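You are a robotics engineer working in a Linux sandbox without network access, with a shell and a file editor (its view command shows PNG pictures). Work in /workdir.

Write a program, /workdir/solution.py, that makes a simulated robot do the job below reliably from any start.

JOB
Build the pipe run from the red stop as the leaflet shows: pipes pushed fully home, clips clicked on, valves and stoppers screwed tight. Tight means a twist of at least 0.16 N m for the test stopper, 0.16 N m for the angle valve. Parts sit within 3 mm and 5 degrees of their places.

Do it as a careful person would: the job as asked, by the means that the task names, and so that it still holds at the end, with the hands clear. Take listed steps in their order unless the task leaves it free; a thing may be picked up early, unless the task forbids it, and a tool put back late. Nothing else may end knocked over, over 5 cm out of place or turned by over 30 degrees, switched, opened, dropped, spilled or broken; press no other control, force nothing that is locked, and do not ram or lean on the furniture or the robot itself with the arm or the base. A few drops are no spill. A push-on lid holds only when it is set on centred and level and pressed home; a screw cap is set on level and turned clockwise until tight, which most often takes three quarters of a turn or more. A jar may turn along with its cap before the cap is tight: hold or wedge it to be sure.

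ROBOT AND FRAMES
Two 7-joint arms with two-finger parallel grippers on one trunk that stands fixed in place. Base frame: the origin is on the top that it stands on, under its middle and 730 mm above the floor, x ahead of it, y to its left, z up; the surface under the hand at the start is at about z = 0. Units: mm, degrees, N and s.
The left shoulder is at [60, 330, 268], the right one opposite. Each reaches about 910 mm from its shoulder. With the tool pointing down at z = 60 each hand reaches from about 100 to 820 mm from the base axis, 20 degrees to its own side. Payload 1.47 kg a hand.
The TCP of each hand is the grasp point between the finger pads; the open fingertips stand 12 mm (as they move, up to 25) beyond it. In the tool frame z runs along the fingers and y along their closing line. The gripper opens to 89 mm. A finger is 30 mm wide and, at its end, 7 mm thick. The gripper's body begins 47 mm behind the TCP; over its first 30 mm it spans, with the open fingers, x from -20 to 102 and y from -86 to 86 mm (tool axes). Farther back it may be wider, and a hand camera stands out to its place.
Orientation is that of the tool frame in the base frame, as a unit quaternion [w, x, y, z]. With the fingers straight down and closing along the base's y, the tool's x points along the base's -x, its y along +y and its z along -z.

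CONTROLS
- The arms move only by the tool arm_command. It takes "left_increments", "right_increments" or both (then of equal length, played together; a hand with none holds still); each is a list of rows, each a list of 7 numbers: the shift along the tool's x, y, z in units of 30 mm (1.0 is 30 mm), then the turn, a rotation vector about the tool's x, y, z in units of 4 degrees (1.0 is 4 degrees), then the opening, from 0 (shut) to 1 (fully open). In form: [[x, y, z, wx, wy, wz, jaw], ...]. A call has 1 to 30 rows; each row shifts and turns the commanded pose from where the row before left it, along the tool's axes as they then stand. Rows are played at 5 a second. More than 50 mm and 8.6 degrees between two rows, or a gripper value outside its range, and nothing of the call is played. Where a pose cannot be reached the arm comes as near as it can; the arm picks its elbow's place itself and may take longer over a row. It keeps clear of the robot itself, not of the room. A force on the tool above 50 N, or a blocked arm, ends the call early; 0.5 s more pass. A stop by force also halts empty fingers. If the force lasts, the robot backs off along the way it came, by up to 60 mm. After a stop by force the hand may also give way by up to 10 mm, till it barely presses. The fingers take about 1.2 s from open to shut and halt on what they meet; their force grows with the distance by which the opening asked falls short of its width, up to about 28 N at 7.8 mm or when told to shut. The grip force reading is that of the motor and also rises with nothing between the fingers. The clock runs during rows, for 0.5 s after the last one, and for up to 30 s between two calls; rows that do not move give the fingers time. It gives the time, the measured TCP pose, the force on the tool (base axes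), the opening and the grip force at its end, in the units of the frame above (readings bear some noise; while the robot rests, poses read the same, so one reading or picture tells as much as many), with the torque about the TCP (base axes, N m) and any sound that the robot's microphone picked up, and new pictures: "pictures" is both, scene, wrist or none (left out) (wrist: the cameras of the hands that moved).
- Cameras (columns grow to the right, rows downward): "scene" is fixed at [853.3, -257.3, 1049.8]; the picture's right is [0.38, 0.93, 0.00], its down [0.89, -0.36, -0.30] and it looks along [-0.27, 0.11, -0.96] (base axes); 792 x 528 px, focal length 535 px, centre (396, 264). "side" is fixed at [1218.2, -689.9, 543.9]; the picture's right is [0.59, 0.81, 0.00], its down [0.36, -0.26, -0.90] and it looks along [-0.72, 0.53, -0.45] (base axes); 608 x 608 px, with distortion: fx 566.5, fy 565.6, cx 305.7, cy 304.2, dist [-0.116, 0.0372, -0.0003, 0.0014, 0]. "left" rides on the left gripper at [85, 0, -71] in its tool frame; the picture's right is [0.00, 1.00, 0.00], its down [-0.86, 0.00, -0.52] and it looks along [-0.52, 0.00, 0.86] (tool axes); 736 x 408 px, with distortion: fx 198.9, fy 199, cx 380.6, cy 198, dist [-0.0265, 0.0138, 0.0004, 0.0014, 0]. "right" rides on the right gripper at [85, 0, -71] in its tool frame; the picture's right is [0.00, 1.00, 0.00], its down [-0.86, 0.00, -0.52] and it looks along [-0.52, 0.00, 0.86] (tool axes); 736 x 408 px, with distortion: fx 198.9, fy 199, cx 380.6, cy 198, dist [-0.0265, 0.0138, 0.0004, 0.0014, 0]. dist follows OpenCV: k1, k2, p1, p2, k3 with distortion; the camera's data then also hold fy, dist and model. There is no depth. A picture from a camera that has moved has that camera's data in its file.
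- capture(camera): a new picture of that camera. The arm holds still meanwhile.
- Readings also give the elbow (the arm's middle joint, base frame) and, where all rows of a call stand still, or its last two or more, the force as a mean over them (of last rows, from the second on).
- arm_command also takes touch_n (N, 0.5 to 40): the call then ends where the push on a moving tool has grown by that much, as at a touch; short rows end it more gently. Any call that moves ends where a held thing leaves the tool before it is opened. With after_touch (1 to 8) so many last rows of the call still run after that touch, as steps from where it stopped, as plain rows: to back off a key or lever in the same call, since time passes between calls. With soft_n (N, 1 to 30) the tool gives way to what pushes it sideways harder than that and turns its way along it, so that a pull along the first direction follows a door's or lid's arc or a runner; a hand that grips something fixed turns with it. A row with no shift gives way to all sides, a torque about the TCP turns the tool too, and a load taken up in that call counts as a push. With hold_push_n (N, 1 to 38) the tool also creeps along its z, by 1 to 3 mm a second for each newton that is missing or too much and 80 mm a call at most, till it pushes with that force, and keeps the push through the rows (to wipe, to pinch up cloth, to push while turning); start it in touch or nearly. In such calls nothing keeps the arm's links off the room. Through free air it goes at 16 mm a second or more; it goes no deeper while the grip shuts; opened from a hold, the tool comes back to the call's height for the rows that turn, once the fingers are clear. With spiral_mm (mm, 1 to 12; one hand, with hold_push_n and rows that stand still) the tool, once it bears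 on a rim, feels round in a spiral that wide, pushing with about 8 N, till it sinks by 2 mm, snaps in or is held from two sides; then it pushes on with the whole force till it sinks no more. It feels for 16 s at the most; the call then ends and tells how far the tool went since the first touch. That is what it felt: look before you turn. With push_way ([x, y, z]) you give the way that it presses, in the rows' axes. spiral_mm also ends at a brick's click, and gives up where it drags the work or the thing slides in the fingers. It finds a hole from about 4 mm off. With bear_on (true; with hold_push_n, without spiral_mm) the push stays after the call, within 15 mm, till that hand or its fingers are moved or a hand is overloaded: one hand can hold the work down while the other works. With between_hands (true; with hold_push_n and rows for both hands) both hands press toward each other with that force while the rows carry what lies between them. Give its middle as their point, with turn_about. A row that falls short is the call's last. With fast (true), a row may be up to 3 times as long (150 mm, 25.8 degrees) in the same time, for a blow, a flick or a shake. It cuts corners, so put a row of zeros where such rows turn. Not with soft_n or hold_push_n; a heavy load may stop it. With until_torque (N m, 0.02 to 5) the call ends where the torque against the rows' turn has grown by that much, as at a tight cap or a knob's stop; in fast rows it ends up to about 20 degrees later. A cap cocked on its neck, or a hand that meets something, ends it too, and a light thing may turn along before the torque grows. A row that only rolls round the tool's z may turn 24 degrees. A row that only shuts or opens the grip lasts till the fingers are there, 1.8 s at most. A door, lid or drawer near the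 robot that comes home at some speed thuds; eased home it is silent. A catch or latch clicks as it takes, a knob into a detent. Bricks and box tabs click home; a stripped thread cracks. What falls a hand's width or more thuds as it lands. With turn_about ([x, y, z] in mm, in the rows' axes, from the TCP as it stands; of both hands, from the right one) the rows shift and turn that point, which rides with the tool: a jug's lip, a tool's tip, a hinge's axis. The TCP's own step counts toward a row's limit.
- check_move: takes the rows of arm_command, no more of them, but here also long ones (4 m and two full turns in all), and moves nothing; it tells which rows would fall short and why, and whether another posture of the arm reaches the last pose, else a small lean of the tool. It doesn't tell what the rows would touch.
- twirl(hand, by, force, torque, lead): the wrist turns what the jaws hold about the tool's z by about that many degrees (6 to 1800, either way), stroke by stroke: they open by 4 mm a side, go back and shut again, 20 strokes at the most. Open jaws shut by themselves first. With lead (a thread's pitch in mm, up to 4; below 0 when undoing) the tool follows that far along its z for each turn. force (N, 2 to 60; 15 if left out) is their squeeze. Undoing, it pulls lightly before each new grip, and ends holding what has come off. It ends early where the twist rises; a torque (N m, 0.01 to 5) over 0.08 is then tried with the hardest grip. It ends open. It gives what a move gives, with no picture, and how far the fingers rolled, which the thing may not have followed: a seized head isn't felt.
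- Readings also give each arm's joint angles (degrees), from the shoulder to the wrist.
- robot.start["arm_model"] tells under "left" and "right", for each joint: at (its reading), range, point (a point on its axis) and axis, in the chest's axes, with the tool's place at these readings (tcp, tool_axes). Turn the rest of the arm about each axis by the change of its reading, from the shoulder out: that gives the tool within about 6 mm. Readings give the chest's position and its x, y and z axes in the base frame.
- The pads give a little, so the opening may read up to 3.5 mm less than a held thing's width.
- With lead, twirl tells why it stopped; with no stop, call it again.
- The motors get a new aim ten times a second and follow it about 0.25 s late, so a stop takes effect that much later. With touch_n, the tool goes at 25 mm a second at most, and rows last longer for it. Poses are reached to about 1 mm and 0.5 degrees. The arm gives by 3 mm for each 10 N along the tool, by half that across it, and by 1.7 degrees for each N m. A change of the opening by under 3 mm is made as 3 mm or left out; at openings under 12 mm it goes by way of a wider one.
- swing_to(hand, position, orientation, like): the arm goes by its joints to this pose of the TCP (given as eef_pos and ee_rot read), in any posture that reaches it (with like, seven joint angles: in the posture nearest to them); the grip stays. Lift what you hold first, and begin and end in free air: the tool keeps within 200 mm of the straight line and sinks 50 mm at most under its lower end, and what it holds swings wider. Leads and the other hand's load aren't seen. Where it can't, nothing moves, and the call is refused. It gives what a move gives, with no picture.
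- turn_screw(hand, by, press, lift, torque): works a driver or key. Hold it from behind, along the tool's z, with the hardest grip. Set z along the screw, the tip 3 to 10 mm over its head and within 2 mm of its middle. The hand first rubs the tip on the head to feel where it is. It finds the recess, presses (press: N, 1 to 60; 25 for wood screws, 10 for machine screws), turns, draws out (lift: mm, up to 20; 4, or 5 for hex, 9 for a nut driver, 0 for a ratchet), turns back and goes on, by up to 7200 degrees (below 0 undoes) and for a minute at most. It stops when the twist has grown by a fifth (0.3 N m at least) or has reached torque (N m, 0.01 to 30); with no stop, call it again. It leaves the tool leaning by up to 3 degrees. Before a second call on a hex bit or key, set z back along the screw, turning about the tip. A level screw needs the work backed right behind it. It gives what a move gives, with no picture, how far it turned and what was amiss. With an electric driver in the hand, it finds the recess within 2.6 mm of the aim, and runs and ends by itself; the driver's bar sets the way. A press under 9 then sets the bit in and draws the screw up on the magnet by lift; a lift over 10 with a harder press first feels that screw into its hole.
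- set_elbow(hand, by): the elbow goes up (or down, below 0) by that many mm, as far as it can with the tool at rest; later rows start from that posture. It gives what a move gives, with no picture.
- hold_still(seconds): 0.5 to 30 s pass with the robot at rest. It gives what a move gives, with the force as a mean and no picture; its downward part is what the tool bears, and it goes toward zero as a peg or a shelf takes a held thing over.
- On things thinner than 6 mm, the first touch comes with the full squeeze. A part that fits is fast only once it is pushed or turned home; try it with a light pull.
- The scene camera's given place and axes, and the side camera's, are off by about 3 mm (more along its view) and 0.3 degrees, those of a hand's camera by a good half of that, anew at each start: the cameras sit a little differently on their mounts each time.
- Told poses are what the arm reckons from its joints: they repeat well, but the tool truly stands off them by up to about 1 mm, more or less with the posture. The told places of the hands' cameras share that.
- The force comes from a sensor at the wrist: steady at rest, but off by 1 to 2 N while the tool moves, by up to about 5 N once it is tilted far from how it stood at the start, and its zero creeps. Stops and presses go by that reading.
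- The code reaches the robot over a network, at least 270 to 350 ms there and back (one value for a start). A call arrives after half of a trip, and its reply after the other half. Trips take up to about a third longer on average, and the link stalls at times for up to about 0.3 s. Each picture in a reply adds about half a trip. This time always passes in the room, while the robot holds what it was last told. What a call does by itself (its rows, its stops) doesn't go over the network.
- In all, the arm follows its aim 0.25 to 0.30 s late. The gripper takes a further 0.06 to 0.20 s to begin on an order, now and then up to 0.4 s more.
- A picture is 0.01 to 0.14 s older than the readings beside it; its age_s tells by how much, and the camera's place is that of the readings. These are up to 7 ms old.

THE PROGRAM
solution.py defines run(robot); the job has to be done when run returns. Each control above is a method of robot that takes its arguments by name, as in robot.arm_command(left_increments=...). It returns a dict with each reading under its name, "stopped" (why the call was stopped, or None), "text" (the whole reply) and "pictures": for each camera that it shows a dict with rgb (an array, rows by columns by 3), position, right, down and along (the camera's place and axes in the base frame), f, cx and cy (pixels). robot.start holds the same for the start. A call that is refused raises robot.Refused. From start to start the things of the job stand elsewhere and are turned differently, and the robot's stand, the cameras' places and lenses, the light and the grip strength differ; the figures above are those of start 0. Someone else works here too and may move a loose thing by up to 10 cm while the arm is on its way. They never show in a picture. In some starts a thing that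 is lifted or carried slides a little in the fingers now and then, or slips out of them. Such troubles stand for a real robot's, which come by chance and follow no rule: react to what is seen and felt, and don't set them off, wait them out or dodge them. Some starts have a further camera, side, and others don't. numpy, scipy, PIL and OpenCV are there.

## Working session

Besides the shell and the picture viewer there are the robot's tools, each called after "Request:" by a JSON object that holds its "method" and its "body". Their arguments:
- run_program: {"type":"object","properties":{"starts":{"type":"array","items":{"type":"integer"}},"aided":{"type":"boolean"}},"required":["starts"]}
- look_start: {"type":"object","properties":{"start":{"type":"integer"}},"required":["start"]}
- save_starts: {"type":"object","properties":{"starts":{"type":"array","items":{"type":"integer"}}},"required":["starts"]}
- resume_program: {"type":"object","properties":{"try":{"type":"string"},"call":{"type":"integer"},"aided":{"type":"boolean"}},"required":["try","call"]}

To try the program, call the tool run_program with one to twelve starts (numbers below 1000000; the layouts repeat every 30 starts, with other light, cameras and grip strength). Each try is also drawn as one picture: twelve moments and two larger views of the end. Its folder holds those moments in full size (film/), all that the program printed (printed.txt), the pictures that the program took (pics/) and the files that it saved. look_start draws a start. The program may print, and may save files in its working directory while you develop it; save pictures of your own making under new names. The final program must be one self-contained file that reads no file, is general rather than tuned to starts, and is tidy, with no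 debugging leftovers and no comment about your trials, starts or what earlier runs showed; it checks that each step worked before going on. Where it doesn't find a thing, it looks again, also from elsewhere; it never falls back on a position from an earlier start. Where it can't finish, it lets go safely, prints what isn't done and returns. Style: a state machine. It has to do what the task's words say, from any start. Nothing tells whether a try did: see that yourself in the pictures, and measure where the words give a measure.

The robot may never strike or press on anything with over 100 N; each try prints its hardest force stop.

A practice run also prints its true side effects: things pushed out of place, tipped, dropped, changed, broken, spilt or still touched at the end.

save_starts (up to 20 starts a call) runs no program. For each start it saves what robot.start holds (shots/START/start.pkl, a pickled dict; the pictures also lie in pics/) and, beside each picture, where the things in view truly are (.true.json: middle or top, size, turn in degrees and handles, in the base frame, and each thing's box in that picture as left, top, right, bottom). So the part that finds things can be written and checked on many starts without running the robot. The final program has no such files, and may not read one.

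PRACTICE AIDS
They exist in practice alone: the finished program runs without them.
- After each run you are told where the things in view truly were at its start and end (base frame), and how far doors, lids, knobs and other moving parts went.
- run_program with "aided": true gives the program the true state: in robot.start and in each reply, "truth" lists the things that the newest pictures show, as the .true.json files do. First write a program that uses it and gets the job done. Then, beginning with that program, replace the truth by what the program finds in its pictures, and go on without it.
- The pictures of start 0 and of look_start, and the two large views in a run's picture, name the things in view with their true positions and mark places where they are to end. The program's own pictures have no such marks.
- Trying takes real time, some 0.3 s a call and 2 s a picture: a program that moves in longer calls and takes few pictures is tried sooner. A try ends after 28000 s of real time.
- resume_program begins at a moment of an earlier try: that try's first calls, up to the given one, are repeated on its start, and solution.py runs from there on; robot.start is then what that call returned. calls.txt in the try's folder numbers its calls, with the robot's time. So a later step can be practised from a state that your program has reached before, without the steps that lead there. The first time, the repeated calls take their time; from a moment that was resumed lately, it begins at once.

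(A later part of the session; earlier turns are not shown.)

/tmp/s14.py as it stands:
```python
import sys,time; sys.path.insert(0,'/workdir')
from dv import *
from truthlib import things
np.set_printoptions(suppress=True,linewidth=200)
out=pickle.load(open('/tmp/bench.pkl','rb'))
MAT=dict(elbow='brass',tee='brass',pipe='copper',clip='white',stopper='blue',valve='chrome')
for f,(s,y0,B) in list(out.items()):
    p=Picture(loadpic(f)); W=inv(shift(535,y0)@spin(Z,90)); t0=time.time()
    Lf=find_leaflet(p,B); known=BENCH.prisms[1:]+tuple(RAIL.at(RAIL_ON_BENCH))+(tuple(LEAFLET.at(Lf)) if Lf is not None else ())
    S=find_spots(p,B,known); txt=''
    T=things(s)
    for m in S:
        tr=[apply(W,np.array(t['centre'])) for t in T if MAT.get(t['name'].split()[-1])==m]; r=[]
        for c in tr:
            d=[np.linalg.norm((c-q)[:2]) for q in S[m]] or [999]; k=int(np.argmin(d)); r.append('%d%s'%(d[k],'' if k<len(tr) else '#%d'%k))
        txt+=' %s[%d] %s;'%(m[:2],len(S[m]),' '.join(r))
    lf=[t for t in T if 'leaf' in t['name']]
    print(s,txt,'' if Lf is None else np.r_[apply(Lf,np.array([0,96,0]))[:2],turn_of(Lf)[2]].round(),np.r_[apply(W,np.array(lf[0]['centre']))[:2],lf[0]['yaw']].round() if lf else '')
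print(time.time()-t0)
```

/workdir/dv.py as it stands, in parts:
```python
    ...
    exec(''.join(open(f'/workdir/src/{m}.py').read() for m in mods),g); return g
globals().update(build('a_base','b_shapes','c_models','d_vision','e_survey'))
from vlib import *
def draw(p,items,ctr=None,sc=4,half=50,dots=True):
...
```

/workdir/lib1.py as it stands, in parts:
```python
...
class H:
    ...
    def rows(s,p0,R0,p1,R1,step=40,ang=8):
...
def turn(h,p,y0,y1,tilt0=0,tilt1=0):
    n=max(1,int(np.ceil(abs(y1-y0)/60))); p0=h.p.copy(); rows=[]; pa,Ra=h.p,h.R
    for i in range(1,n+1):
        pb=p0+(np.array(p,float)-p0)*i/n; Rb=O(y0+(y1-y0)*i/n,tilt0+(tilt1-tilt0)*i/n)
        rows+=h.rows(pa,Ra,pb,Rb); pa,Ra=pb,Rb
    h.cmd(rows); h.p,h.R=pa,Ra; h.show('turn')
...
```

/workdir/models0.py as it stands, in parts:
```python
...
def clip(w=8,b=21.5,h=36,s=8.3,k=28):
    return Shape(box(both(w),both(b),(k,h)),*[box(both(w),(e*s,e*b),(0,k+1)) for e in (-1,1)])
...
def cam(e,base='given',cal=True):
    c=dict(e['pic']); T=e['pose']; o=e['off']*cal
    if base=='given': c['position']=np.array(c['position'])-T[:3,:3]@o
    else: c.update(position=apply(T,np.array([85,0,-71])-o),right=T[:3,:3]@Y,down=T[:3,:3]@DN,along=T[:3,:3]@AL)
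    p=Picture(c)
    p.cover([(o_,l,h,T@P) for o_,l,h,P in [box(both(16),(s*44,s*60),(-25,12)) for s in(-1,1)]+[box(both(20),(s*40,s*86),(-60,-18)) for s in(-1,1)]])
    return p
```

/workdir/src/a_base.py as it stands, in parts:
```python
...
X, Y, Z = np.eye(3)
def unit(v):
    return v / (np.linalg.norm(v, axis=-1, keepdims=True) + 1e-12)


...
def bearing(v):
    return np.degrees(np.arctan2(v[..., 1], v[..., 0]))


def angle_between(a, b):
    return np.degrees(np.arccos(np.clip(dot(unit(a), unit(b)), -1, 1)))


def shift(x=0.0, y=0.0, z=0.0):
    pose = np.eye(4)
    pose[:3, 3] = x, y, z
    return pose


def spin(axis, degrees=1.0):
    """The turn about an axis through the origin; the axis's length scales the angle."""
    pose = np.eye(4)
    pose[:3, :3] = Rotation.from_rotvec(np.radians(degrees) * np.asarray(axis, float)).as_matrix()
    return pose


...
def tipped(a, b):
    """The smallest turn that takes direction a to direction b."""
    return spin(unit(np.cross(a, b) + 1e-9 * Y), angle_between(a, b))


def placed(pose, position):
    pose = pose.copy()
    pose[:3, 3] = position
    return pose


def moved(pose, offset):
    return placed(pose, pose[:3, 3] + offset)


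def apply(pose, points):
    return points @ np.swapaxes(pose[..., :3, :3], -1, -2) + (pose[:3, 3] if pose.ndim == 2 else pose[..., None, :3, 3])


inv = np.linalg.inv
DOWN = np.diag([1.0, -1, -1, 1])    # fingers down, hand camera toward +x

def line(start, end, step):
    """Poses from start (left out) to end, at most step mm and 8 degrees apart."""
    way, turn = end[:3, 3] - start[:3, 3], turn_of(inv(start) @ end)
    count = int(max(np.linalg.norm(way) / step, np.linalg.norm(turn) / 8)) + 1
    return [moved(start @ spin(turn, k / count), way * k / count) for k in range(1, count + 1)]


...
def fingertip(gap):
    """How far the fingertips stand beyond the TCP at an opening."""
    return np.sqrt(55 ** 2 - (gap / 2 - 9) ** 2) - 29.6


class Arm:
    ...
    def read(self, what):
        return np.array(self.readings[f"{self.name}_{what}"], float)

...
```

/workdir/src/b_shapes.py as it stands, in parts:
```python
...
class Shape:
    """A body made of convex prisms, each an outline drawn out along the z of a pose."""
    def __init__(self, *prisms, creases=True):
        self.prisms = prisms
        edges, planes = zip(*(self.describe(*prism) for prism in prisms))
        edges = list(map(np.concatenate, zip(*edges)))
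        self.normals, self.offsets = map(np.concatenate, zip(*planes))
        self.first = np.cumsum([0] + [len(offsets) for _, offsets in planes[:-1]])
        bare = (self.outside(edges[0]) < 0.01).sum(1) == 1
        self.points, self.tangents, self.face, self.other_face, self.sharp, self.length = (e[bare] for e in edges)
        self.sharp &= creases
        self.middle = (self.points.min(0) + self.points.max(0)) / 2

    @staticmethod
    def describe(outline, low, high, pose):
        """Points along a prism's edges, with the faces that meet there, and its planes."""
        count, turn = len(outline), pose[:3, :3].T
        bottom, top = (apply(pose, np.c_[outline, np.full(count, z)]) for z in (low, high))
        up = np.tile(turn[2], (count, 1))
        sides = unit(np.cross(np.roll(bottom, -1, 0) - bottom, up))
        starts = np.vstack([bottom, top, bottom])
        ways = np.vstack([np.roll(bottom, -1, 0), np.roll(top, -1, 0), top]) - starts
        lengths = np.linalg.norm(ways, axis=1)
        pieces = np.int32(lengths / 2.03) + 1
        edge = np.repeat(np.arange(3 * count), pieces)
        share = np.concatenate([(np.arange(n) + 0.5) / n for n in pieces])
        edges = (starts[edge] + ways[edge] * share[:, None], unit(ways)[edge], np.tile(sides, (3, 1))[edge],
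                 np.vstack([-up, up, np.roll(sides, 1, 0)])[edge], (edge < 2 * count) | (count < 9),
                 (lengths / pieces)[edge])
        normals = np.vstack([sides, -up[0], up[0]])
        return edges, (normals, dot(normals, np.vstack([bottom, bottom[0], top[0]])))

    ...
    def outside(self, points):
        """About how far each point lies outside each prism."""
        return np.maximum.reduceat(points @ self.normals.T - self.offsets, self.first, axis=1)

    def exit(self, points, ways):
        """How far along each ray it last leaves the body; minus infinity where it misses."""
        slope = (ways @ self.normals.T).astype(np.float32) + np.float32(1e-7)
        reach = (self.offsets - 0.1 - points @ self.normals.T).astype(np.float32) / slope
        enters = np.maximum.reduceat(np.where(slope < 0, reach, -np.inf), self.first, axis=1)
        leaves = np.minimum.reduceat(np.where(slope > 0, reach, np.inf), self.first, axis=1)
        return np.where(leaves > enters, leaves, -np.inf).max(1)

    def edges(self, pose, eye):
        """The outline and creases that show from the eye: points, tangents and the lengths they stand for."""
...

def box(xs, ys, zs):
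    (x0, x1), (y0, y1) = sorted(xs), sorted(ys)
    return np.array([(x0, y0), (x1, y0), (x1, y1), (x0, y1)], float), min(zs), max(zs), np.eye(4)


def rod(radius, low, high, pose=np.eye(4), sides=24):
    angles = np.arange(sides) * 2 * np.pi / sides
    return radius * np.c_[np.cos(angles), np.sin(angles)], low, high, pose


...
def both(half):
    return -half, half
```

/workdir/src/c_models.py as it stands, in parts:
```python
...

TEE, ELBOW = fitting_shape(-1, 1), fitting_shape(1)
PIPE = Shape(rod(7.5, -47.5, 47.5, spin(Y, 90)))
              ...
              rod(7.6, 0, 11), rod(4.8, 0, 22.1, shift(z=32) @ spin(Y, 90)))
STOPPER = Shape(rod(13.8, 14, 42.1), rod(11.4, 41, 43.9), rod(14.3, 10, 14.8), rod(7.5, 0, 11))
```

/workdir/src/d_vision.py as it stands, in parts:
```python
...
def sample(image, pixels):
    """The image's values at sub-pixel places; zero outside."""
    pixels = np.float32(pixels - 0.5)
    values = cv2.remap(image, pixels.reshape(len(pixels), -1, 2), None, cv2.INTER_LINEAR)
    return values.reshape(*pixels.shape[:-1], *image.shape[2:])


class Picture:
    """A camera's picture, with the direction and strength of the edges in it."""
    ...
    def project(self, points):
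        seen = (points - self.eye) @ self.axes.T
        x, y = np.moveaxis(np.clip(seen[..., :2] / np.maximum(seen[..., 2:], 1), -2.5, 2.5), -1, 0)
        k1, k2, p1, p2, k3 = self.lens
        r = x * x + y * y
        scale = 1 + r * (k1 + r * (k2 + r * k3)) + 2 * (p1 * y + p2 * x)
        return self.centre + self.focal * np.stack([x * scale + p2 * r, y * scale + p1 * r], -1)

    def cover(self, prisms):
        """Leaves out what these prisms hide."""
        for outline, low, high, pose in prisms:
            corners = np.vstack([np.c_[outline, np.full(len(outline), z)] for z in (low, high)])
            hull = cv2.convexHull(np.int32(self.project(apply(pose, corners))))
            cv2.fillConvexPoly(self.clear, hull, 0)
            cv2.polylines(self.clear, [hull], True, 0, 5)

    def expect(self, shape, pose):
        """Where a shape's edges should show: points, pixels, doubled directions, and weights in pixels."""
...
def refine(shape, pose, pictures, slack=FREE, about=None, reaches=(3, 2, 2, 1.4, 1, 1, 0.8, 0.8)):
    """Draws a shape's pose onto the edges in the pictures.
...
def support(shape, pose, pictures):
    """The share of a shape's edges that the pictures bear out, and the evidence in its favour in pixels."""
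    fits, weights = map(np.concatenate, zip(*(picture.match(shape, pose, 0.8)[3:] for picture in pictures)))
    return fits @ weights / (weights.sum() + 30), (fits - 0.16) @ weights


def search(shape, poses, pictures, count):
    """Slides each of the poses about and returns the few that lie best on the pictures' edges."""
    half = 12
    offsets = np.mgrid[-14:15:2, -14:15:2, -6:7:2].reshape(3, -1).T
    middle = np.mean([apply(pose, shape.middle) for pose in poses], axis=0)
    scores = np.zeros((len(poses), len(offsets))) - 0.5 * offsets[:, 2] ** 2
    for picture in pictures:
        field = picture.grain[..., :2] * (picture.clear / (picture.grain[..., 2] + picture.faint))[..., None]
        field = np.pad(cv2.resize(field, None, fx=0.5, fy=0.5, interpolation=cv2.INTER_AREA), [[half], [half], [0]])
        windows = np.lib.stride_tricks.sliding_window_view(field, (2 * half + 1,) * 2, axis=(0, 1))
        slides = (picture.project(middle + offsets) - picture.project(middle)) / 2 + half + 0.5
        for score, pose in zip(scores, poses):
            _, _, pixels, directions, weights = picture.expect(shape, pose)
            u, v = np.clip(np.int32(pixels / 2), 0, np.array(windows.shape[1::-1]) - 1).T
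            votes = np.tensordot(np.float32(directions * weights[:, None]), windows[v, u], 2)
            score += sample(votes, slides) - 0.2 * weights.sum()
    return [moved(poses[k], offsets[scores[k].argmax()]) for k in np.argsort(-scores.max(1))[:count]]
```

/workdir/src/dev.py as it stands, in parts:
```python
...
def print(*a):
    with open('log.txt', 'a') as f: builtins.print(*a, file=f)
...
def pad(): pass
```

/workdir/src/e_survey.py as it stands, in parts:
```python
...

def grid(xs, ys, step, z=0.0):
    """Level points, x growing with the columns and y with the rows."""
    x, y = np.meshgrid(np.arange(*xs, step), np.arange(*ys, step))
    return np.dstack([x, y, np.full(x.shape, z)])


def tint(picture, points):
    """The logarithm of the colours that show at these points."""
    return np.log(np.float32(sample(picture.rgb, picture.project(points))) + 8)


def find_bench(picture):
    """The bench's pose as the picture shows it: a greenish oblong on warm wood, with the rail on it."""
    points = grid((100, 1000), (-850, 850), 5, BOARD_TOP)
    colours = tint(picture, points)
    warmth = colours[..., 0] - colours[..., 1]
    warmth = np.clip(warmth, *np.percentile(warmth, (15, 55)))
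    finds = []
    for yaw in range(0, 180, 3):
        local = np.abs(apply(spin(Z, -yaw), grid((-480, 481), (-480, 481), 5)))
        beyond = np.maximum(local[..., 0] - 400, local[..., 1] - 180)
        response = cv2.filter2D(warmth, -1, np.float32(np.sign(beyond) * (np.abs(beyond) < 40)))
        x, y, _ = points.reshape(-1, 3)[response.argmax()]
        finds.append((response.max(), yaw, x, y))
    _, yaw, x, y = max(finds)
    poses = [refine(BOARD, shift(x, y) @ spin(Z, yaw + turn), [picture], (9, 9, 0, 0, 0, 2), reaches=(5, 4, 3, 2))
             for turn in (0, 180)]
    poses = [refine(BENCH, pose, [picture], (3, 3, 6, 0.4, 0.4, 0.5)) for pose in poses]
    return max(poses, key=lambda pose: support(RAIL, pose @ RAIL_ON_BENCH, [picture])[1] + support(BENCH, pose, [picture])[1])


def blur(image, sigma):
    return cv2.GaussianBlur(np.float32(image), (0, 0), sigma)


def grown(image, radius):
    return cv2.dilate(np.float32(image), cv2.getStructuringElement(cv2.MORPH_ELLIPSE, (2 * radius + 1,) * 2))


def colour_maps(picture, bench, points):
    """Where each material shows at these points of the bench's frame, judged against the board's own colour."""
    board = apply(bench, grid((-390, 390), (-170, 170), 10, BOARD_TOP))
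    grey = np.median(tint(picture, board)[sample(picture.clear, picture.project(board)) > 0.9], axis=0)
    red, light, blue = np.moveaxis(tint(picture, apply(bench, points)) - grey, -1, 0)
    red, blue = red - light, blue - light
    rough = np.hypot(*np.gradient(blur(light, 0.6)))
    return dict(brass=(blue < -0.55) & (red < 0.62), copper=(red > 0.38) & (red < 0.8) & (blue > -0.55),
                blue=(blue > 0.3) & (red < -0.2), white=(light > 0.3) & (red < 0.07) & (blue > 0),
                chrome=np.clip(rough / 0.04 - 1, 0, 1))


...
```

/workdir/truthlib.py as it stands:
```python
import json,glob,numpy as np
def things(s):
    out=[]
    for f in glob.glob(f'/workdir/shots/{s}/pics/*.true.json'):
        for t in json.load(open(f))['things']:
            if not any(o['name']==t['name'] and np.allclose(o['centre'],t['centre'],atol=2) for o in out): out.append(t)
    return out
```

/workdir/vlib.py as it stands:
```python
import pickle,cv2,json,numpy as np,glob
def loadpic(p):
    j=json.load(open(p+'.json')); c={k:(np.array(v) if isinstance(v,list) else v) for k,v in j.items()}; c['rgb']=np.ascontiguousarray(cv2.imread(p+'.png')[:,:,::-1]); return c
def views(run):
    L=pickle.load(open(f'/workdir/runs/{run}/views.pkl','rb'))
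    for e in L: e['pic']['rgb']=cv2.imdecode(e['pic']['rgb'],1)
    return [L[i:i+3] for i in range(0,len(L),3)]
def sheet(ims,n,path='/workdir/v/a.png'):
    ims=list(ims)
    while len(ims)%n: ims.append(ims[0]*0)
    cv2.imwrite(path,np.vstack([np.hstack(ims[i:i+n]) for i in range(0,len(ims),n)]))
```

View /workdir/v/a.png

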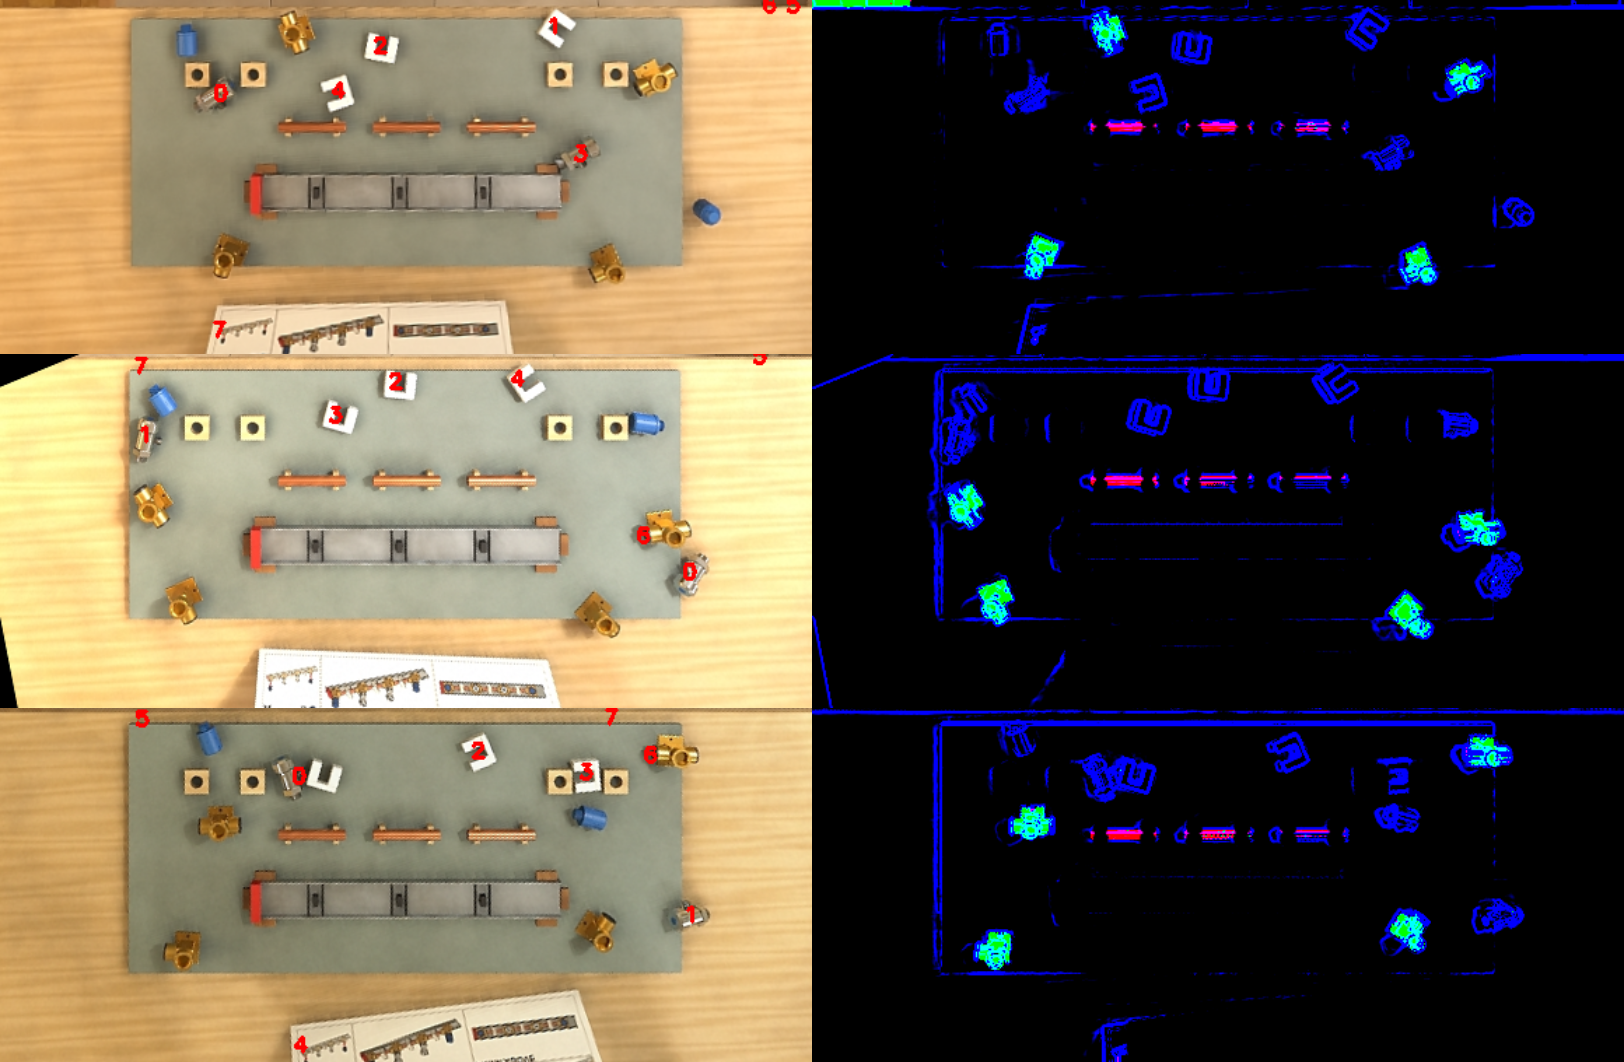

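```bash
cd /workdir && python3 - <<'E'
s=open('src/e_survey.py').read()
s=s[:s.index('def colour_maps')]+'''def shades(picture, bench, points):
    """Lightness, redness and blueness at these points of the bench's frame, against the board's own colour."""
    board = apply(bench, grid((-390, 390), (-170, 170), 10, BOARD_TOP))
    grey = np.median(tint(picture, board)[sample(picture.clear, picture.project(board)) > 0.9], axis=0)
    red, light, blue = np.moveaxis(tint(picture, apply(bench, points)) - grey, -1, 0)
    return light, red - light, blue - light


def find_leaflet(picture, bench):
    """The pose of the leaflet's lower edge in the bench's frame, or None."""
    points = grid((-500, 500), (186, 400), 2)
    light, _, blue = shades(picture, bench, points)
    _, labels, stats, _ = cv2.connectedComponentsWithStats(np.uint8(blur((blue > -0.06) & (light > -0.2), 1.5) > 0.7))
    wide = [label for label, stat in enumerate(stats) if label and stat[cv2.CC_STAT_WIDTH] > 150]
    if not wide:
        return None
    sheet = points[np.isin(labels, wide)]
    left, right = (sheet[np.argmax(sheet @ (way, -1.5, 0))] for way in (-1, 1))
    return placed(spin(Z, bearing(right - left)), (left + right) / 2)


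def find_spots(picture, bench, known):
    """The places in the bench's frame where each material shows beside the known prisms, the likeliest first."""
    picture.cover([(outline, low, high, bench @ pose) for outline, low, high, pose in known])
    points = grid((-580, 580), (-210, 300), 2, 28)
    free = sample(picture.clear, picture.project(apply(bench, points)))
    light, red, blue = shades(picture, bench, points)
    colours = dict(blue=(blue > 0.3) & (red < -0.2), brass=(blue < -0.55) & (red < 0.62),
                   copper=(red > 0.32) & (red < 0.8), white=(light > 0.3) & (red < 0.07) & (blue > 0))
    spots = {}
    for material, colour in colours.items():
        spots[material] = peaks(points, colour * free, 55 if material == "copper" else 32)
        free = free * (1 - grown(blur(colour, 2) > (0.8 if material == "white" else 0.5), 6))
    # Chrome has no colour of its own: it shows as edges that run in more than one direction.
    slope = np.dstack(np.gradient(blur(light, 0.6)))
    slope = unit(slope) * (np.clip(np.linalg.norm(slope, axis=2) / 0.04 - 1, 0, 1) * free)[..., None]
    a, b = np.moveaxis(slope, 2, 0)
    spots["chrome"] = peaks(points, blur(a * a + b * b, 4) - np.hypot(blur(a * a - b * b, 4), blur(2 * a * b, 4)), 32)
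    return spots


def peaks(points, shown, radius):
    """The middles of the part-sized patches in a map, the strongest first."""
    density, places = blur(shown, 7) - blur(shown, 20), []
    for peak in sorted(map(tuple, np.argwhere((density == grown(density, 14)) & (density > 0.04))), key=density.item)[::-1]:
        place = points[peak]
        for _ in range(3):
            place = np.average(points, (0, 1), shown * (np.linalg.norm(points - place, axis=-1) < radius))
        if all(np.linalg.norm(place - other) > 25 for other in places):
            places.append(place)
    return places
'''
open('src/e_survey.py','w').write(s)
E
python3 /tmp/s14.py
```

```text
0  bl[2] 1 2; br[6] 6 1 2#4 7; co[5] 0 2 2; wh[5] 0#3 2 1; ch[11] 5 9; [ 24. 326.   7.] 
1  bl[2] 2 2; br[6] 6 2 1 5; co[4] 1 1 1; wh[5] 2#4 1 0#3; ch[8] 16 5#2; [ -1. 319.   3.] [ -2. 313.  93.]
2  bl[2] 3 1; br[5] 3 0 1#4 3; co[6] 0 1 1; wh[6] 1#3 2 0#4; ch[10] 4#2 15; [-41. 312.   1.] [-41. 306.  91.]
3  bl[2] 1 2; br[8] 4 0 3#4 4#5; co[6] 2 1 1; wh[9] 1#5 1#4 2#6; ch[9] 4 11; [  1. 378.  -4.] [ 58. 322.  98.]
4  bl[2] 2 2; br[5] 4 1 6 4; co[4] 1 1 3#3; wh[5] 2 0 1; ch[8] 8 6; [-12. 321.  -2.] [-63. 309.  91.]
5  bl[2] 2 2; br[5] 3 2 2 3; co[6] 1 2 3; wh[8] 0#4 1#5 1#6; ch[14] 5#2 5;  
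6  bl[2] 3 3; br[6] 5 2 2 5; co[4] 2 1 1; wh[5] 2 1 3; ch[4] 12 6; [ 27. 337.  -0.] [ 27. 330.  90.]
7  bl[2] 1 1; br[4] 4 0 4 4; co[7] 1 2 2#3; wh[7] 1 2 2; ch[13] 11 12#3; [ 43. 320.  -8.] 
8  bl[2] 2 3; br[6] 4#5 2 2 3; co[4] 0 1 0; wh[10] 1#8 1#7 1#6; ch[12] 10#2 4; [-88. 323.  -6.] [-62. 325.  90.]
9  bl[2] 3 3; br[5] 7 2 0 9; co[4] 1 0 1; wh[10] 1#5 2#4 0#6; ch[10] 7 13; [-97. 321.   1.] [-25. 332.  88.]
10  bl[2] 2 9; br[4] 4 3 4 8; co[3] 1 4 3; wh[5] 1 3 1; ch[11] 10#2 7; [-71. 319.   2.] [-72. 313.  92.]
11  bl[2] 3 2; br[4] 5 1 3 4; co[3] 1 1 1; wh[4] 1 0 1; ch[10] 7 6; [-67. 337.  11.] [-66. 332. 101.]
12  bl[2] 1 2; br[6] 5 2 1 5; co[5] 1 0 1; wh[6] 1#3 2 1#4; ch[11] 11 9; [105. 320.   3.] 
13  bl[2] 4 3; br[6] 3 2 3 3; co[6] 2 2 0; wh[6] 3 0#3 1; ch[7] 13 8; [  2. 302.   1.] [  3. 296.  91.]
14  bl[2] 2 1; br[7] 4 2 1 5; co[4] 1 1 1; wh[6] 1 1#3 2; ch[4] 8 7; [-13. 327.   8.] [ 33. 328.  98.]
15  bl[2] 3 3; br[4] 6 2 2 6; co[4] 2 1 2; wh[3] 2 0 1; ch[2] 8 6; [ 32. 315.   5.] [ 31. 309.  95.]
16  bl[2] 3 3; br[5] 3 2 4 4; co[4] 1 1 1; wh[7] 1 2#3 1; ch[15] 13 8; [ 44. 337.   2.] 
17  bl[2] 3 3; br[4] 184 3 2 13; co[4] 1 1 0; wh[11] 1#6 1#7 1#4; ch[7] 5 1; [-55. 312.   1.] [ -7. 313.  92.]
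18  bl[2] 2 3; br[6] 8 3 6 5; co[4] 2 1 0; wh[4] 1 2 1; ch[3] 4 11; [-68. 334.  -5.] [-68. 327.  85.]
19  bl[2] 1 1; br[6] 4 1 2 4; co[5] 1 0 1; wh[11] 1#9 2#7 1#8; ch[13] 4#3 5; [-79. 299.  -0.] 
20  bl[2] 3 1; br[5] 6#4 0 2 4; co[5] 2 1 2; wh[13] 1#6 2#7 1#8; ch[12] 9 6; [-13. 384.   4.] [ 50. 331.  94.]
21  bl[2] 2 1; br[4] 3 1 2 4; co[9] 3 1 1; wh[10] 0#7 1#5 0#6; ch[14] 3#2 15; [-75. 292.   3.] 
22  bl[2] 2 2; br[5] 3 2 5 5; co[4] 1 2 3; wh[6] 1#3 0#4 0; ch[9] 13#2 9; [  9. 326.  -7.] [  9. 319.  83.]
23  bl[2] 3 2; br[8] 4 2 2 2; co[5] 1 1 0; wh[7] 0#3 1#4 0#5; ch[8] 12 10; [-148.  340.    3.] [-45. 331.  95.]
24  bl[2] 2 1; br[6] 4 1 2#4 3; co[4] 0 1 1; wh[6] 1#3 1#4 1; ch[11] 15 0#2; [-33. 307.   9.] 
25  bl[2] 3 3; br[8] 5 2 1 8; co[7] 1 0 3; wh[4] 2 4 0; ch[10] 6#3 8; [ 15. 344.  -2.] 
26  bl[2] 3 2; br[6] 11#5 1 1 5; co[4] 1 1 4; wh[8] 1#4 0#5 4#3; ch[9] 8#2 8; [-45. 315.  12.] 
27  bl[2] 2 1; br[5] 4 2 3 3; co[4] 1 1 2; wh[7] 1 2 4#3; ch[8] 10 9; [ 77. 338.   8.] 
28  bl[2] 2 2; br[6] 4 4 3 5; co[5] 1 1 3; wh[3] 3 1 1; ch[7] 5 6; [ -3. 343.  10.] 
29  bl[2] 2 0; br[4] 4 0 3 6; co[5] 1 5 5#4; wh[5] 0#4 1#3 1; ch[16] 14 7; [ 38. 336.   3.] 
2  bl[2] 3 1; br[5] 3 0 1 4; co[5] 0 0 1; wh[4] 1 2 0; ch[6] 4 15; [-41. 312.   1.] [-41. 306.  91.]
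22  bl[2] 2 2; br[5] 3 2 5 5; co[4] 1 2 0; wh[4] 1 0 1; ch[7] 14 8; [  9. 326.  -7.] [  9. 319.  83.]
13  bl[2] 4 3; br[6] 3 1 3 3; co[5] 2 2 0; wh[5] 3 0 1; ch[3] 14 9; [  2. 302.   1.] [  3. 296.  91.]
14  bl[2] 2 1; br[6] 4 2 2 4; co[4] 1 2 1; wh[4] 1 1 2; ch[2] 8 7; [ 32. 333.   8.] [ 33. 328.  98.]
24  bl[2] 2 1; br[6] 4 1 2 3; co[4] 0 1 0; wh[3] 1 2 1; ch[6] 15 0; [-64. 338.  -1.] 
26  bl[2] 3 2; br[6] 4 1 1 5; co[4] 2 1 2; wh[4] 1 0 4; ch[5] 4 8; [-70. 341.   3.] 
29  bl[2] 2 0; br[4] 4 1 3 7; co[4] 1 5 5#3; wh[3] 0 0 0; ch[11] 13 7; [ -4. 336.   2.] 
5  bl[2] 2 3; br[5] 3 2 3 4; co[4] 1 2 4; wh[4] 0 1 1; ch[4] 7 6; [ 58. 334.  -7.] 
0.5480601787567139
```

```bash
cd /workdir && sed -i 's/        if all(np.linalg.norm(place - other) > 25 for other in places):/        if place[1] > -190 and all(np.linalg.norm(place - other) > 25 for other in places):/' src/e_survey.py && cat > /tmp/s16.py <<'E'
import sys,time; sys.path.insert(0,'/workdir')
from dv import *
def gripper(gap):
    tip=fingertip(gap); g=gap/2
    P=[]
    for e in(-1,1):
        P+=[box(both(15),(e*g,e*(g+7)),(tip-10,tip)),box(both(15),(e*g,e*(g+14)),(tip-36,tip-10)),box(both(18),(e*(g-5),e*(g+41)),(-60,tip-36))]
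    P+=[box((-20,102),both(45),(-100,-47)),box((-60,0),both(25),(-125,-82)),rod(48,-250,-77)]
    return P
ims=[]
for s,h in((0,'left'),(0,'right'),(5,'left'),(13,'right'),(22,'right'),(26,'left')):
    S=pickle.load(open(f'shots/{s}/start.pkl','rb'))
    T=shift(*S[h+'_eef_pos']); T[:3,:3]=Rotation.from_quat(np.roll(S[h+'_ee_rot'],-1)).as_matrix()
    if 'side' not in S['pictures']: continue
    p=Picture(S['pictures']['side']); im=draw(p,[],apply(T,np.array([0,0,-90])),sc=4,half=80,dots=False); m=p.project(apply(T,np.array([0,0,-90.])))
    for o,l,hh,P in gripper(88.9):
        A,B=[(p.project(apply(T@P,np.c_[o,np.full(len(o),z)]))-m+80)*4 for z in(l,hh)]
        cv2.polylines(im,[np.int32(A),np.int32(B)],True,(0,255,0),1)
        if len(o)<9:
            for a,b in zip(A,B): cv2.line(im,np.int32(a),np.int32(b),(0,255,0),1)
    ims.append(im)
sheet(ims[:4],2)
E
python3 /tmp/s16.py
```

```text
(no output)
```

View /workdir/v/a.png

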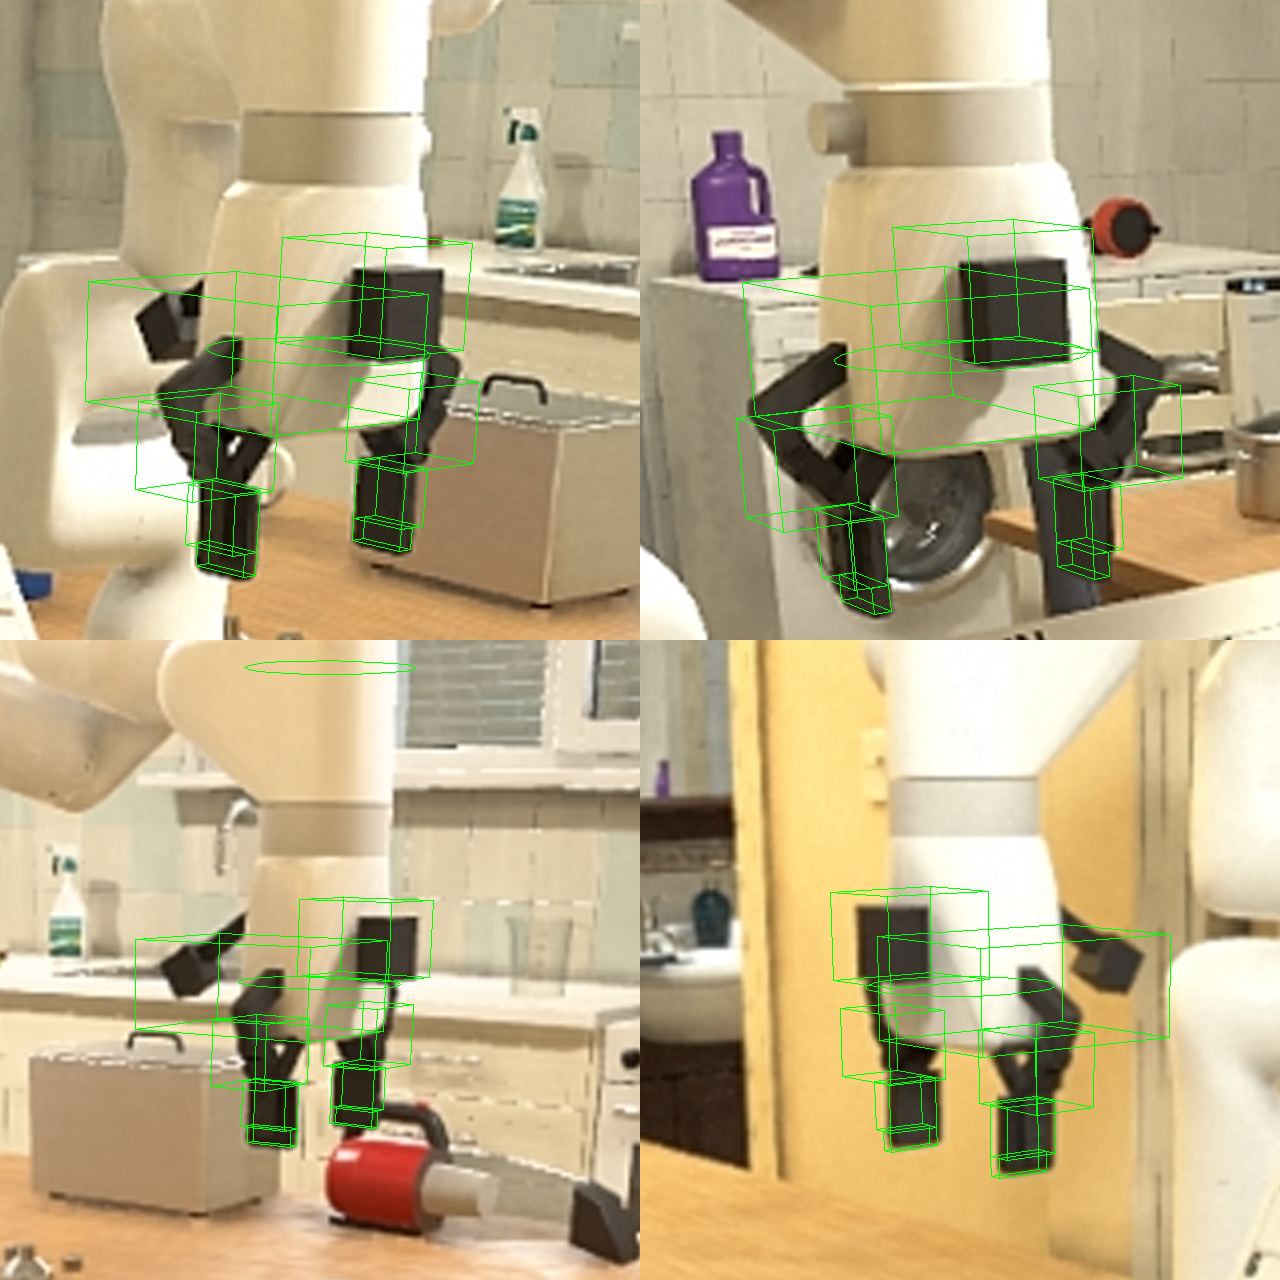

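```bash
cd /workdir && python3 - <<'E'
s=open('src/a_base.py').read()
s=s.replace('''def line(start, end, step):''','''def turns(axis, angles):
    return np.array([spin(axis, angle) for angle in angles])


def grid(xs, ys, step, z=0.0):
    """Level points at most a step apart, x growing with the columns and y with the rows."""
    x, y = np.meshgrid(*(np.linspace(low, high, int(np.ceil((high - low) / step)) + 1) for low, high in (xs, ys)))
    return np.dstack([x, y, np.full(x.shape, z)])


def line(start, end, step):''')
open('src/a_base.py','w').write(s)
s=open('src/e_survey.py').read()
a=s.index('def grid'); b=s.index('def tint')
s=s[:a]+s[b:]
s=s.replace("grid((-480, 481), (-480, 481), 5)","grid(both(480), both(480), 5)")
open('src/e_survey.py','w').write(s)
s=open('src/d_vision.py').read()
s=s.replace('''            corners = np.vstack([np.c_[outline, np.full(len(outline), z)] for z in (low, high)])
            hull = cv2.convexHull(np.int32(self.project(apply(pose, corners))))
''','''            hull = cv2.convexHull(np.int32(self.project(corners(prism))))
''').replace("for outline, low, high, pose in prisms:","for prism in prisms:")
a=s.index('def search')
s=s[:a]+'''def search(shape, rotations, place, pictures, count, coarse=2):
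    """Slides the shape about the place in each of the rotations; returns the poses that lie best on the edges."""
    half = 36 // coarse
    offsets = np.mgrid[-20:21:2, -20:21:2, -14:15:3.5].reshape(3, -1).T
    poses = shift(*place) @ rotations @ shift(*-shape.middle)
    scores = np.zeros((len(poses), len(offsets)), np.float32)
    for picture in pictures:
        field = picture.grain[..., :2] * (picture.clear / (picture.grain[..., 2] + picture.faint))[..., None]
        field = cv2.resize(field, None, fx=1 / coarse, fy=1 / coarse, interpolation=cv2.INTER_AREA)
        padded = np.pad(field, [[half], [half], [0]])
        windows = np.lib.stride_tricks.sliding_window_view(padded, (2 * half + 1,) * 2, axis=(0, 1))
        slides = (picture.project(place + offsets) - picture.project(place)) / coarse + half + 0.5
        for score, pose in zip(scores, poses):
            _, _, pixels, directions, weights = picture.expect(shape, pose)
            u, v = np.clip(np.int32(pixels / coarse), 0, np.array(field.shape[1::-1]) - 1).T
            votes = np.tensordot(np.float32(directions * weights[:, None]), windows[v, u], 2)
            score += sample(votes, slides) - 0.3 / coarse * weights.sum()
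    return [moved(poses[k], offsets[scores[k].argmax()]) for k in np.argsort(-scores.max(1))[:count]]
'''
open('src/d_vision.py','w').write(s)
s=open('src/b_shapes.py').read()
s=s.replace('''        count, turn = len(outline), pose[:3, :3].T
        bottom, top = (apply(pose, np.c_[outline, np.full(count, z)]) for z in (low, high))
        up = np.tile(turn[2], (count, 1))
''','''        bottom, top = np.split(corners(prism), 2)
        count = len(top)
        up = np.tile(prism[3][:3, 2], (count, 1))
''').replace("def describe(outline, low, high, pose):","def describe(prism):").replace("self.describe(*prism)","self.describe(prism)")
s=s.replace('''def box(xs''','''def corners(prism):
    outline, low, high, pose = prism
    return apply(pose, np.vstack([np.c_[outline, np.full(len(outline), z)] for z in (low, high)]))


def box(xs''')
open('src/b_shapes.py','w').write(s)
E
cat > src/f_kinds.py <<'E'


# ------------------------------------------------------------------- grasps

def hand_points(width, leeway):
    """Points on the hand, in the tool frame, as it shuts on a width from a leeway on each side."""
    tip, inner, outer = fingertip(width), width / 2, width / 2 + leeway
    slices = [(tip, both(15), (inner, outer + 7), 5), (tip - 6, both(15), (inner, outer + 10), 7),
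              (tip - 12, both(15), (inner, outer + 13), 10), (tip - 22, both(15), (inner, outer + 13), 10),
              (tip - 36, both(18), (inner, outer + 15), 12), (tip - 50, both(19), (inner, outer + 29), 13),
              (tip - 66, both(20), (inner, outer + 43), 14), (-45, both(22), (6, 44), 15), (-47, (64, 104), (7, 21), 14),
              (-81, (-60, 106), (8, 23), 17), (-85, both(38), (30, 56), 20), (-122, (-60, 60), (10, 48), 20),
              (-175, both(50), (12, 58), 25), (-235, both(62), (15, 62), 31), (-300, both(62), (15, 62), 31)]
    half = np.vstack([grid(xs, ys, step, z).reshape(-1, 3) for z, xs, ys, step in slices])
    return np.vstack([half, half * (1, -1, 1)])


def finger_prisms(gap):
    tip, inner = fingertip(gap), gap / 2
    return [box(both(half), (side * inner, side * (inner + thick)), (tip - back, tip - front))
            for side in both(1) for half, thick, front, back in ((15, 8, 0, 36), (18, 30, 36, 66))]


@dataclass
class Grasp:
    pose: np.ndarray    # of the tool, in the part's frame
    width: float
    flaw: float = 0.0   # how much less surely it holds than the best


def grasps_on(width, headings, heights, patch, bulk=None, leans=(0, 15, 30, 45, 60, 70, 90, 120, 150, 180)):
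    """The grasps across a width whose pads lie well on the patch, given as (x, z), and keep off the bulk."""
    tip, hand = fingertip(width), hand_points(width, 6)
    patch, hand = grid(*patch, 1).reshape(-1, 3)[:, [0, 2, 1]], hand[hand[:, 2] > -50]
    grasps = []
    for height, lean, aside, depth in product(heights, leans, (0, -7, 7), (13, 9, 5.5, 2, -1.5)):
        pose = shift(z=height) @ spin(Y, lean) @ DOWN @ shift(aside, 0, depth - tip)
        touched = apply(inv(pose), patch)
        touched = touched[(np.abs(touched[:, 0]) < 13) & (touched[:, 2] < tip - 2)]
        spread = np.linalg.norm(touched.std(0)) if len(touched) > 3 else 0
        if spread > 2.5:
            flaw = 6 / spread + abs(aside) / 14 + np.linalg.norm(touched.mean(0) - Z * (tip - 9)) / 12
            grasps += [Grasp(turned @ flip, width, flaw) for turned in turns(Z, headings) @ pose
                       if bulk is None or bulk.outside(apply(turned, hand)).min() > 1.2 for flip in turns(Z, (0, 180))]
    return grasps


@dataclass(eq=False)
class Kind:
    name: str
    material: str
    shape: Shape
    plain: float        # the share of its edges that shows in a good fit
    downs: tuple        # the directions in its frame that may point down when it rests; the first is how it is fitted
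    twins: tuple        # the turns about its z after which it fits as before
    grasps: list
    screws: bool = False

    def rests(self):
        """The poses in which it rests on a level top at the origin."""
        rests = [tipped(unit(np.array(down, float)), -Z) for down in self.downs]
        return np.array([shift(*-apply(rest, self.shape.middle)[:2], -apply(rest, self.shape.points)[:, 2].min()) @ rest
                         for rest in rests])


def lying(rolls, pitch):
    return [(np.cos(roll), np.sin(roll), -np.tan(np.radians(pitch))) for roll in np.radians(rolls)]


ROUND = range(0, 360, 15)
RING = (0, 0), (33, 46)
ELBOW = Kind("elbow", "brass", ELBOW_SHAPE, 0.5, (-Z, *lying((90, 270), -12), *lying([180], -7), X, Z), (0,),
             grasps_on(26.7, ROUND, [41], RING, Shape(*ELBOW_SHAPE.prisms[2:])))
TEE = Kind("tee", "brass", TEE_SHAPE, 0.5, (-Z, *lying((90, 270), -12), X, Z), (0, 180),
           grasps_on(26.7, ROUND, [41], RING, Shape(*TEE_SHAPE.prisms[2:])))
PIPE = Kind("pipe", "copper", PIPE_SHAPE, 0.5, (-Z,), (0, 180),
            grasps_on(15, (0, 180), [0], (both(47), (0, 0)), leans=(0, 15)))
CLIP = Kind("clip", "white", CLIP_SHAPE, 0.7, (-Z, X, -X, Y, Z), (0, 180),
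            grasps_on(43, (0, 180), (14, 28), (both(7), (0, 36))) + grasps_on(15.5, (90, 270), [30], (both(21), (28, 36))))
VALVE = Kind("valve", "chrome", VALVE_SHAPE, 0.33, (-Z, *lying((180, 124, 236, 67, 293), 3)), range(0, 360, 30),
             grasps_on(29.7, ROUND, [53], ((0, 0), (46, 59)), Shape(rod(23, 0, 37))), screws=True)
STOPPER = Kind("stopper", "blue", STOPPER_SHAPE, 0.5, (-Z, *lying([0], -1), Z), range(0, 360, 30),
               grasps_on(27.8, ROUND, (24, 35), ((0, 0), (12, 42))), screws=True)
KINDS = ELBOW, TEE, PIPE, CLIP, VALVE, STOPPER
E
sed -i 's/^TEE, ELBOW = /TEE_SHAPE, ELBOW_SHAPE = /; s/^PIPE = /PIPE_SHAPE = /; s/^CLIP = /CLIP_SHAPE = /; s/^VALVE = /VALVE_SHAPE = /; s/^STOPPER = /STOPPER_SHAPE = /' src/c_models.py
sed -i '1i from dataclasses import dataclass\nfrom itertools import product\n' src/a_base.py
sed -i "s/'d_vision','e_survey')/'d_vision','e_survey','f_kinds')/; s/    g={}/    g={'__name__':'dv'}/" dv.py
cat > /tmp/s17.py <<'E'
import sys,time; t0=time.time(); sys.path.insert(0,'/workdir')
from dv import *
print(time.time()-t0,[(k.name,len(k.grasps)) for k in KINDS],len(hand_points(30,6)))
E
python3 /tmp/s17.py
```

```text
1.1640939712524414 [('elbow', 536), ('tee', 508), ('pipe', 80), ('clip', 1784), ('valve', 1488), ('stopper', 11088)] 502
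```

```bash
cd /workdir && sed -i 's/ROUND, \[41\], RING/ROUND, [40], RING/' src/f_kinds.py && cat > src/g_world.py <<'E'


# -------------------------------------------------------------------- world

class Terrain:
    """The height of what stands on the table, seen from above, as it is and widened by some margins."""

    CORNER, SIZE, MARGINS = np.array([100, -800]), (800, 1600), (2, 4, 8)

    def __init__(self, prisms):
        heights = np.zeros(self.SIZE, np.float32)
        for prism in prisms:
            low, high = self.cells(corners(prism).min(0) - 1), self.cells(corners(prism).max(0) + 2)
            window = heights[low[0]:high[0], low[1]:high[1]]
            cells = np.argwhere(window > -1) + low + self.CORNER
            tops = Shape(prism).exit(np.c_[cells, np.zeros(len(cells))], Z[None]) if len(cells) else window
            np.maximum(window, tops.reshape(window.shape), out=window)
        self.heights = {0: heights, **{margin: grown(heights, margin) for margin in self.MARGINS}}

    def cells(self, points):
        return tuple(np.clip(np.int32(points[..., k] - self.CORNER[k] + 0.5), 0, self.SIZE[k] - 1) for k in (0, 1))

    def above(self, points, margin=0):
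        """How far the lowest of the points stays above the terrain."""
        return np.min(points[..., 2] - self.heights[margin][self.cells(points)], axis=-1)

    def room(self, points):
        """How many of the margins the points keep."""
        return sum(self.above(points, margin) > 1 for margin in self.MARGINS)


def recognise(kinds, place, pictures, ground, thorough=True):
    """The kind and pose of the part near a place, if the pictures show one of these kinds there."""
    finds = []
    for tumbled in (False, True)[:1 + thorough]:
        for kind in kinds:
            rests = [tipped(unit(np.array(down, float)), -Z) for down in kind.downs]
            rotations = (turns(Z, ROUND)[:, None] @ rests).reshape(-1, 4, 4)
            if tumbled:
                rotations = turns(Z, range(0, 360, 20))[:, None] @ [tipped(down, -Z) for down in spread(70)]
                rotations = rotations.reshape(-1, 4, 4)
            for start in search(kind.shape, rotations, place, pictures, *((24, 4) if tumbled else (6, 2))):
                pose = refine(kind.shape, refine(kind.shape, start, pictures, reaches=(7, 5, 4)) if tumbled else start, pictures)
                share, evidence = support(kind.shape, pose, pictures)
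                sunk = max(0, -ground.above(apply(pose, kind.shape.points)) - 2.5)
                finds.append((evidence - 25 * sunk, share / kind.plain, kind, pose))
        evidence, plain, kind, pose = max(finds, key=lambda find: find[0])
        if plain > 0.87:
            break
    return kind, pose, plain, evidence, tumbled


def spread(count):
    """Directions spread evenly over the sphere."""
    height, angle = 1 - (2 * np.arange(count) + 1) / count, 2.4 * np.arange(count)
    return np.c_[np.sqrt(1 - height ** 2) * np.cos(angle), np.sqrt(1 - height ** 2) * np.sin(angle), height]
E
sed -i "s/'f_kinds')/'f_kinds','g_world')/" dv.py
cat > /tmp/s18.py <<'E'
import sys,time; sys.path.insert(0,'/workdir')
from models0 import *
O=pickle.load(open('/tmp/fits.pkl','rb')); rng=np.random.default_rng(int(sys.argv[1])); Y0={}; res=[]
from truthlib import things
K={k.name:k for k in KINDS}
for i,o in enumerate(O):
    if i%2!=int(sys.argv[1])%2: continue
    s=int(o['run'].split('t')[-1])
    if s not in Y0: y0=[t for t in things(s) if 'rail' in t['name']][0]['centre'][1]; Y0[s]=Terrain(BOARD.at(shift(535,y0)@spin(Z,90)))
    pics=[cam(e,'told') for e in o['g']]; c=np.array(o['truth']['centre']); t0=time.time(); k=K[o['kind']]
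    place=np.r_[c[:2]+rng.uniform(-12,12,2),28]
    kind,pose,plain,ev,tum=recognise([x for x in KINDS if x.material==k.material],place,pics,Y0[s])
    err=np.linalg.norm(apply(pose,kind.shape.middle)-c); tl=angle_between(pose[:3,2],Z)
    bad=kind is not k or err>2 or abs(tl-o['truth']['tilt'])>3
    res.append((k.name,plain,time.time()-t0))
    if bad or tum: print('BAD' if bad else 'ok ',i,s,k.name,o['truth']['tilt'],kind.name,'err %.1f tilt %.0f plain %.2f ev %.0f %.1fs'%(err,tl,plain,ev,time.time()-t0),tum)
for n in K:
    A=np.array([r[1:] for r in res if r[0]==n])
    if len(A): print(n,len(A),np.round(np.percentile(A[:,0],(0,50,100)),2),'t %.1f'%np.median(A[:,1]))
E
export OMP_NUM_THREADS=1 OPENBLAS_NUM_THREADS=1; (python3 /tmp/s18.py 0 > /tmp/o0 2>&1 &) ; python3 /tmp/s18.py 1 > /tmp/o1 2>&1; sleep 20; cat /tmp/o0 /tmp/o1
```

```text
BAD 0 2 valve 97 valve err 5.4 tilt 94 plain 0.88 ev 254 0.6s False
BAD 12 22 valve 105 valve err 3.3 tilt 105 plain 1.02 ev 311 4.9s True
ok  22 13 elbow 31 elbow err 1.1 tilt 31 plain 1.02 ev 811 10.8s True
BAD 28 13 valve 87 valve err 5.8 tilt 88 plain 0.79 ev 213 5.3s True
ok  52 26 tee 18 tee err 0.6 tilt 18 plain 1.16 ev 1108 12.6s True
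ok  66 29 elbow 0 elbow err 0.8 tilt 1 plain 1.00 ev 929 12.0s True
ok  74 5 valve 66 valve err 0.5 tilt 66 plain 1.00 ev 311 4.7s True
elbow 7 [1.   1.02 1.08] t 2.0
tee 6 [1.03 1.08 1.16] t 1.7
clip 12 [0.88 1.04 1.1 ] t 0.4
valve 8 [0.79 1.01 1.08] t 1.0
stopper 10 [0.88 1.05 1.15] t 0.3
ok  11 22 tee 20 tee err 0.8 tilt 19 plain 0.94 ev 778 11.1s True
BAD 45 24 valve 87 valve err 6.3 tilt 88 plain 0.77 ev 193 5.2s True
BAD 49 24 valve 87 valve err 4.0 tilt 87 plain 0.99 ev 345 0.7s False
BAD 53 26 valve 107 valve err 6.7 tilt 106 plain 0.93 ev 270 5.0s True
ok  63 29 valve 68 valve err 1.4 tilt 67 plain 1.10 ev 366 5.0s True
elbow 6 [0.95 1.06 1.13] t 1.6
tee 10 [0.92 1.06 1.09] t 1.7
clip 12 [0.93 1.04 1.08] t 0.4
valve 8 [0.77 0.97 1.15] t 0.8
stopper 6 [0.96 1.06 1.1 ] t 0.3
```

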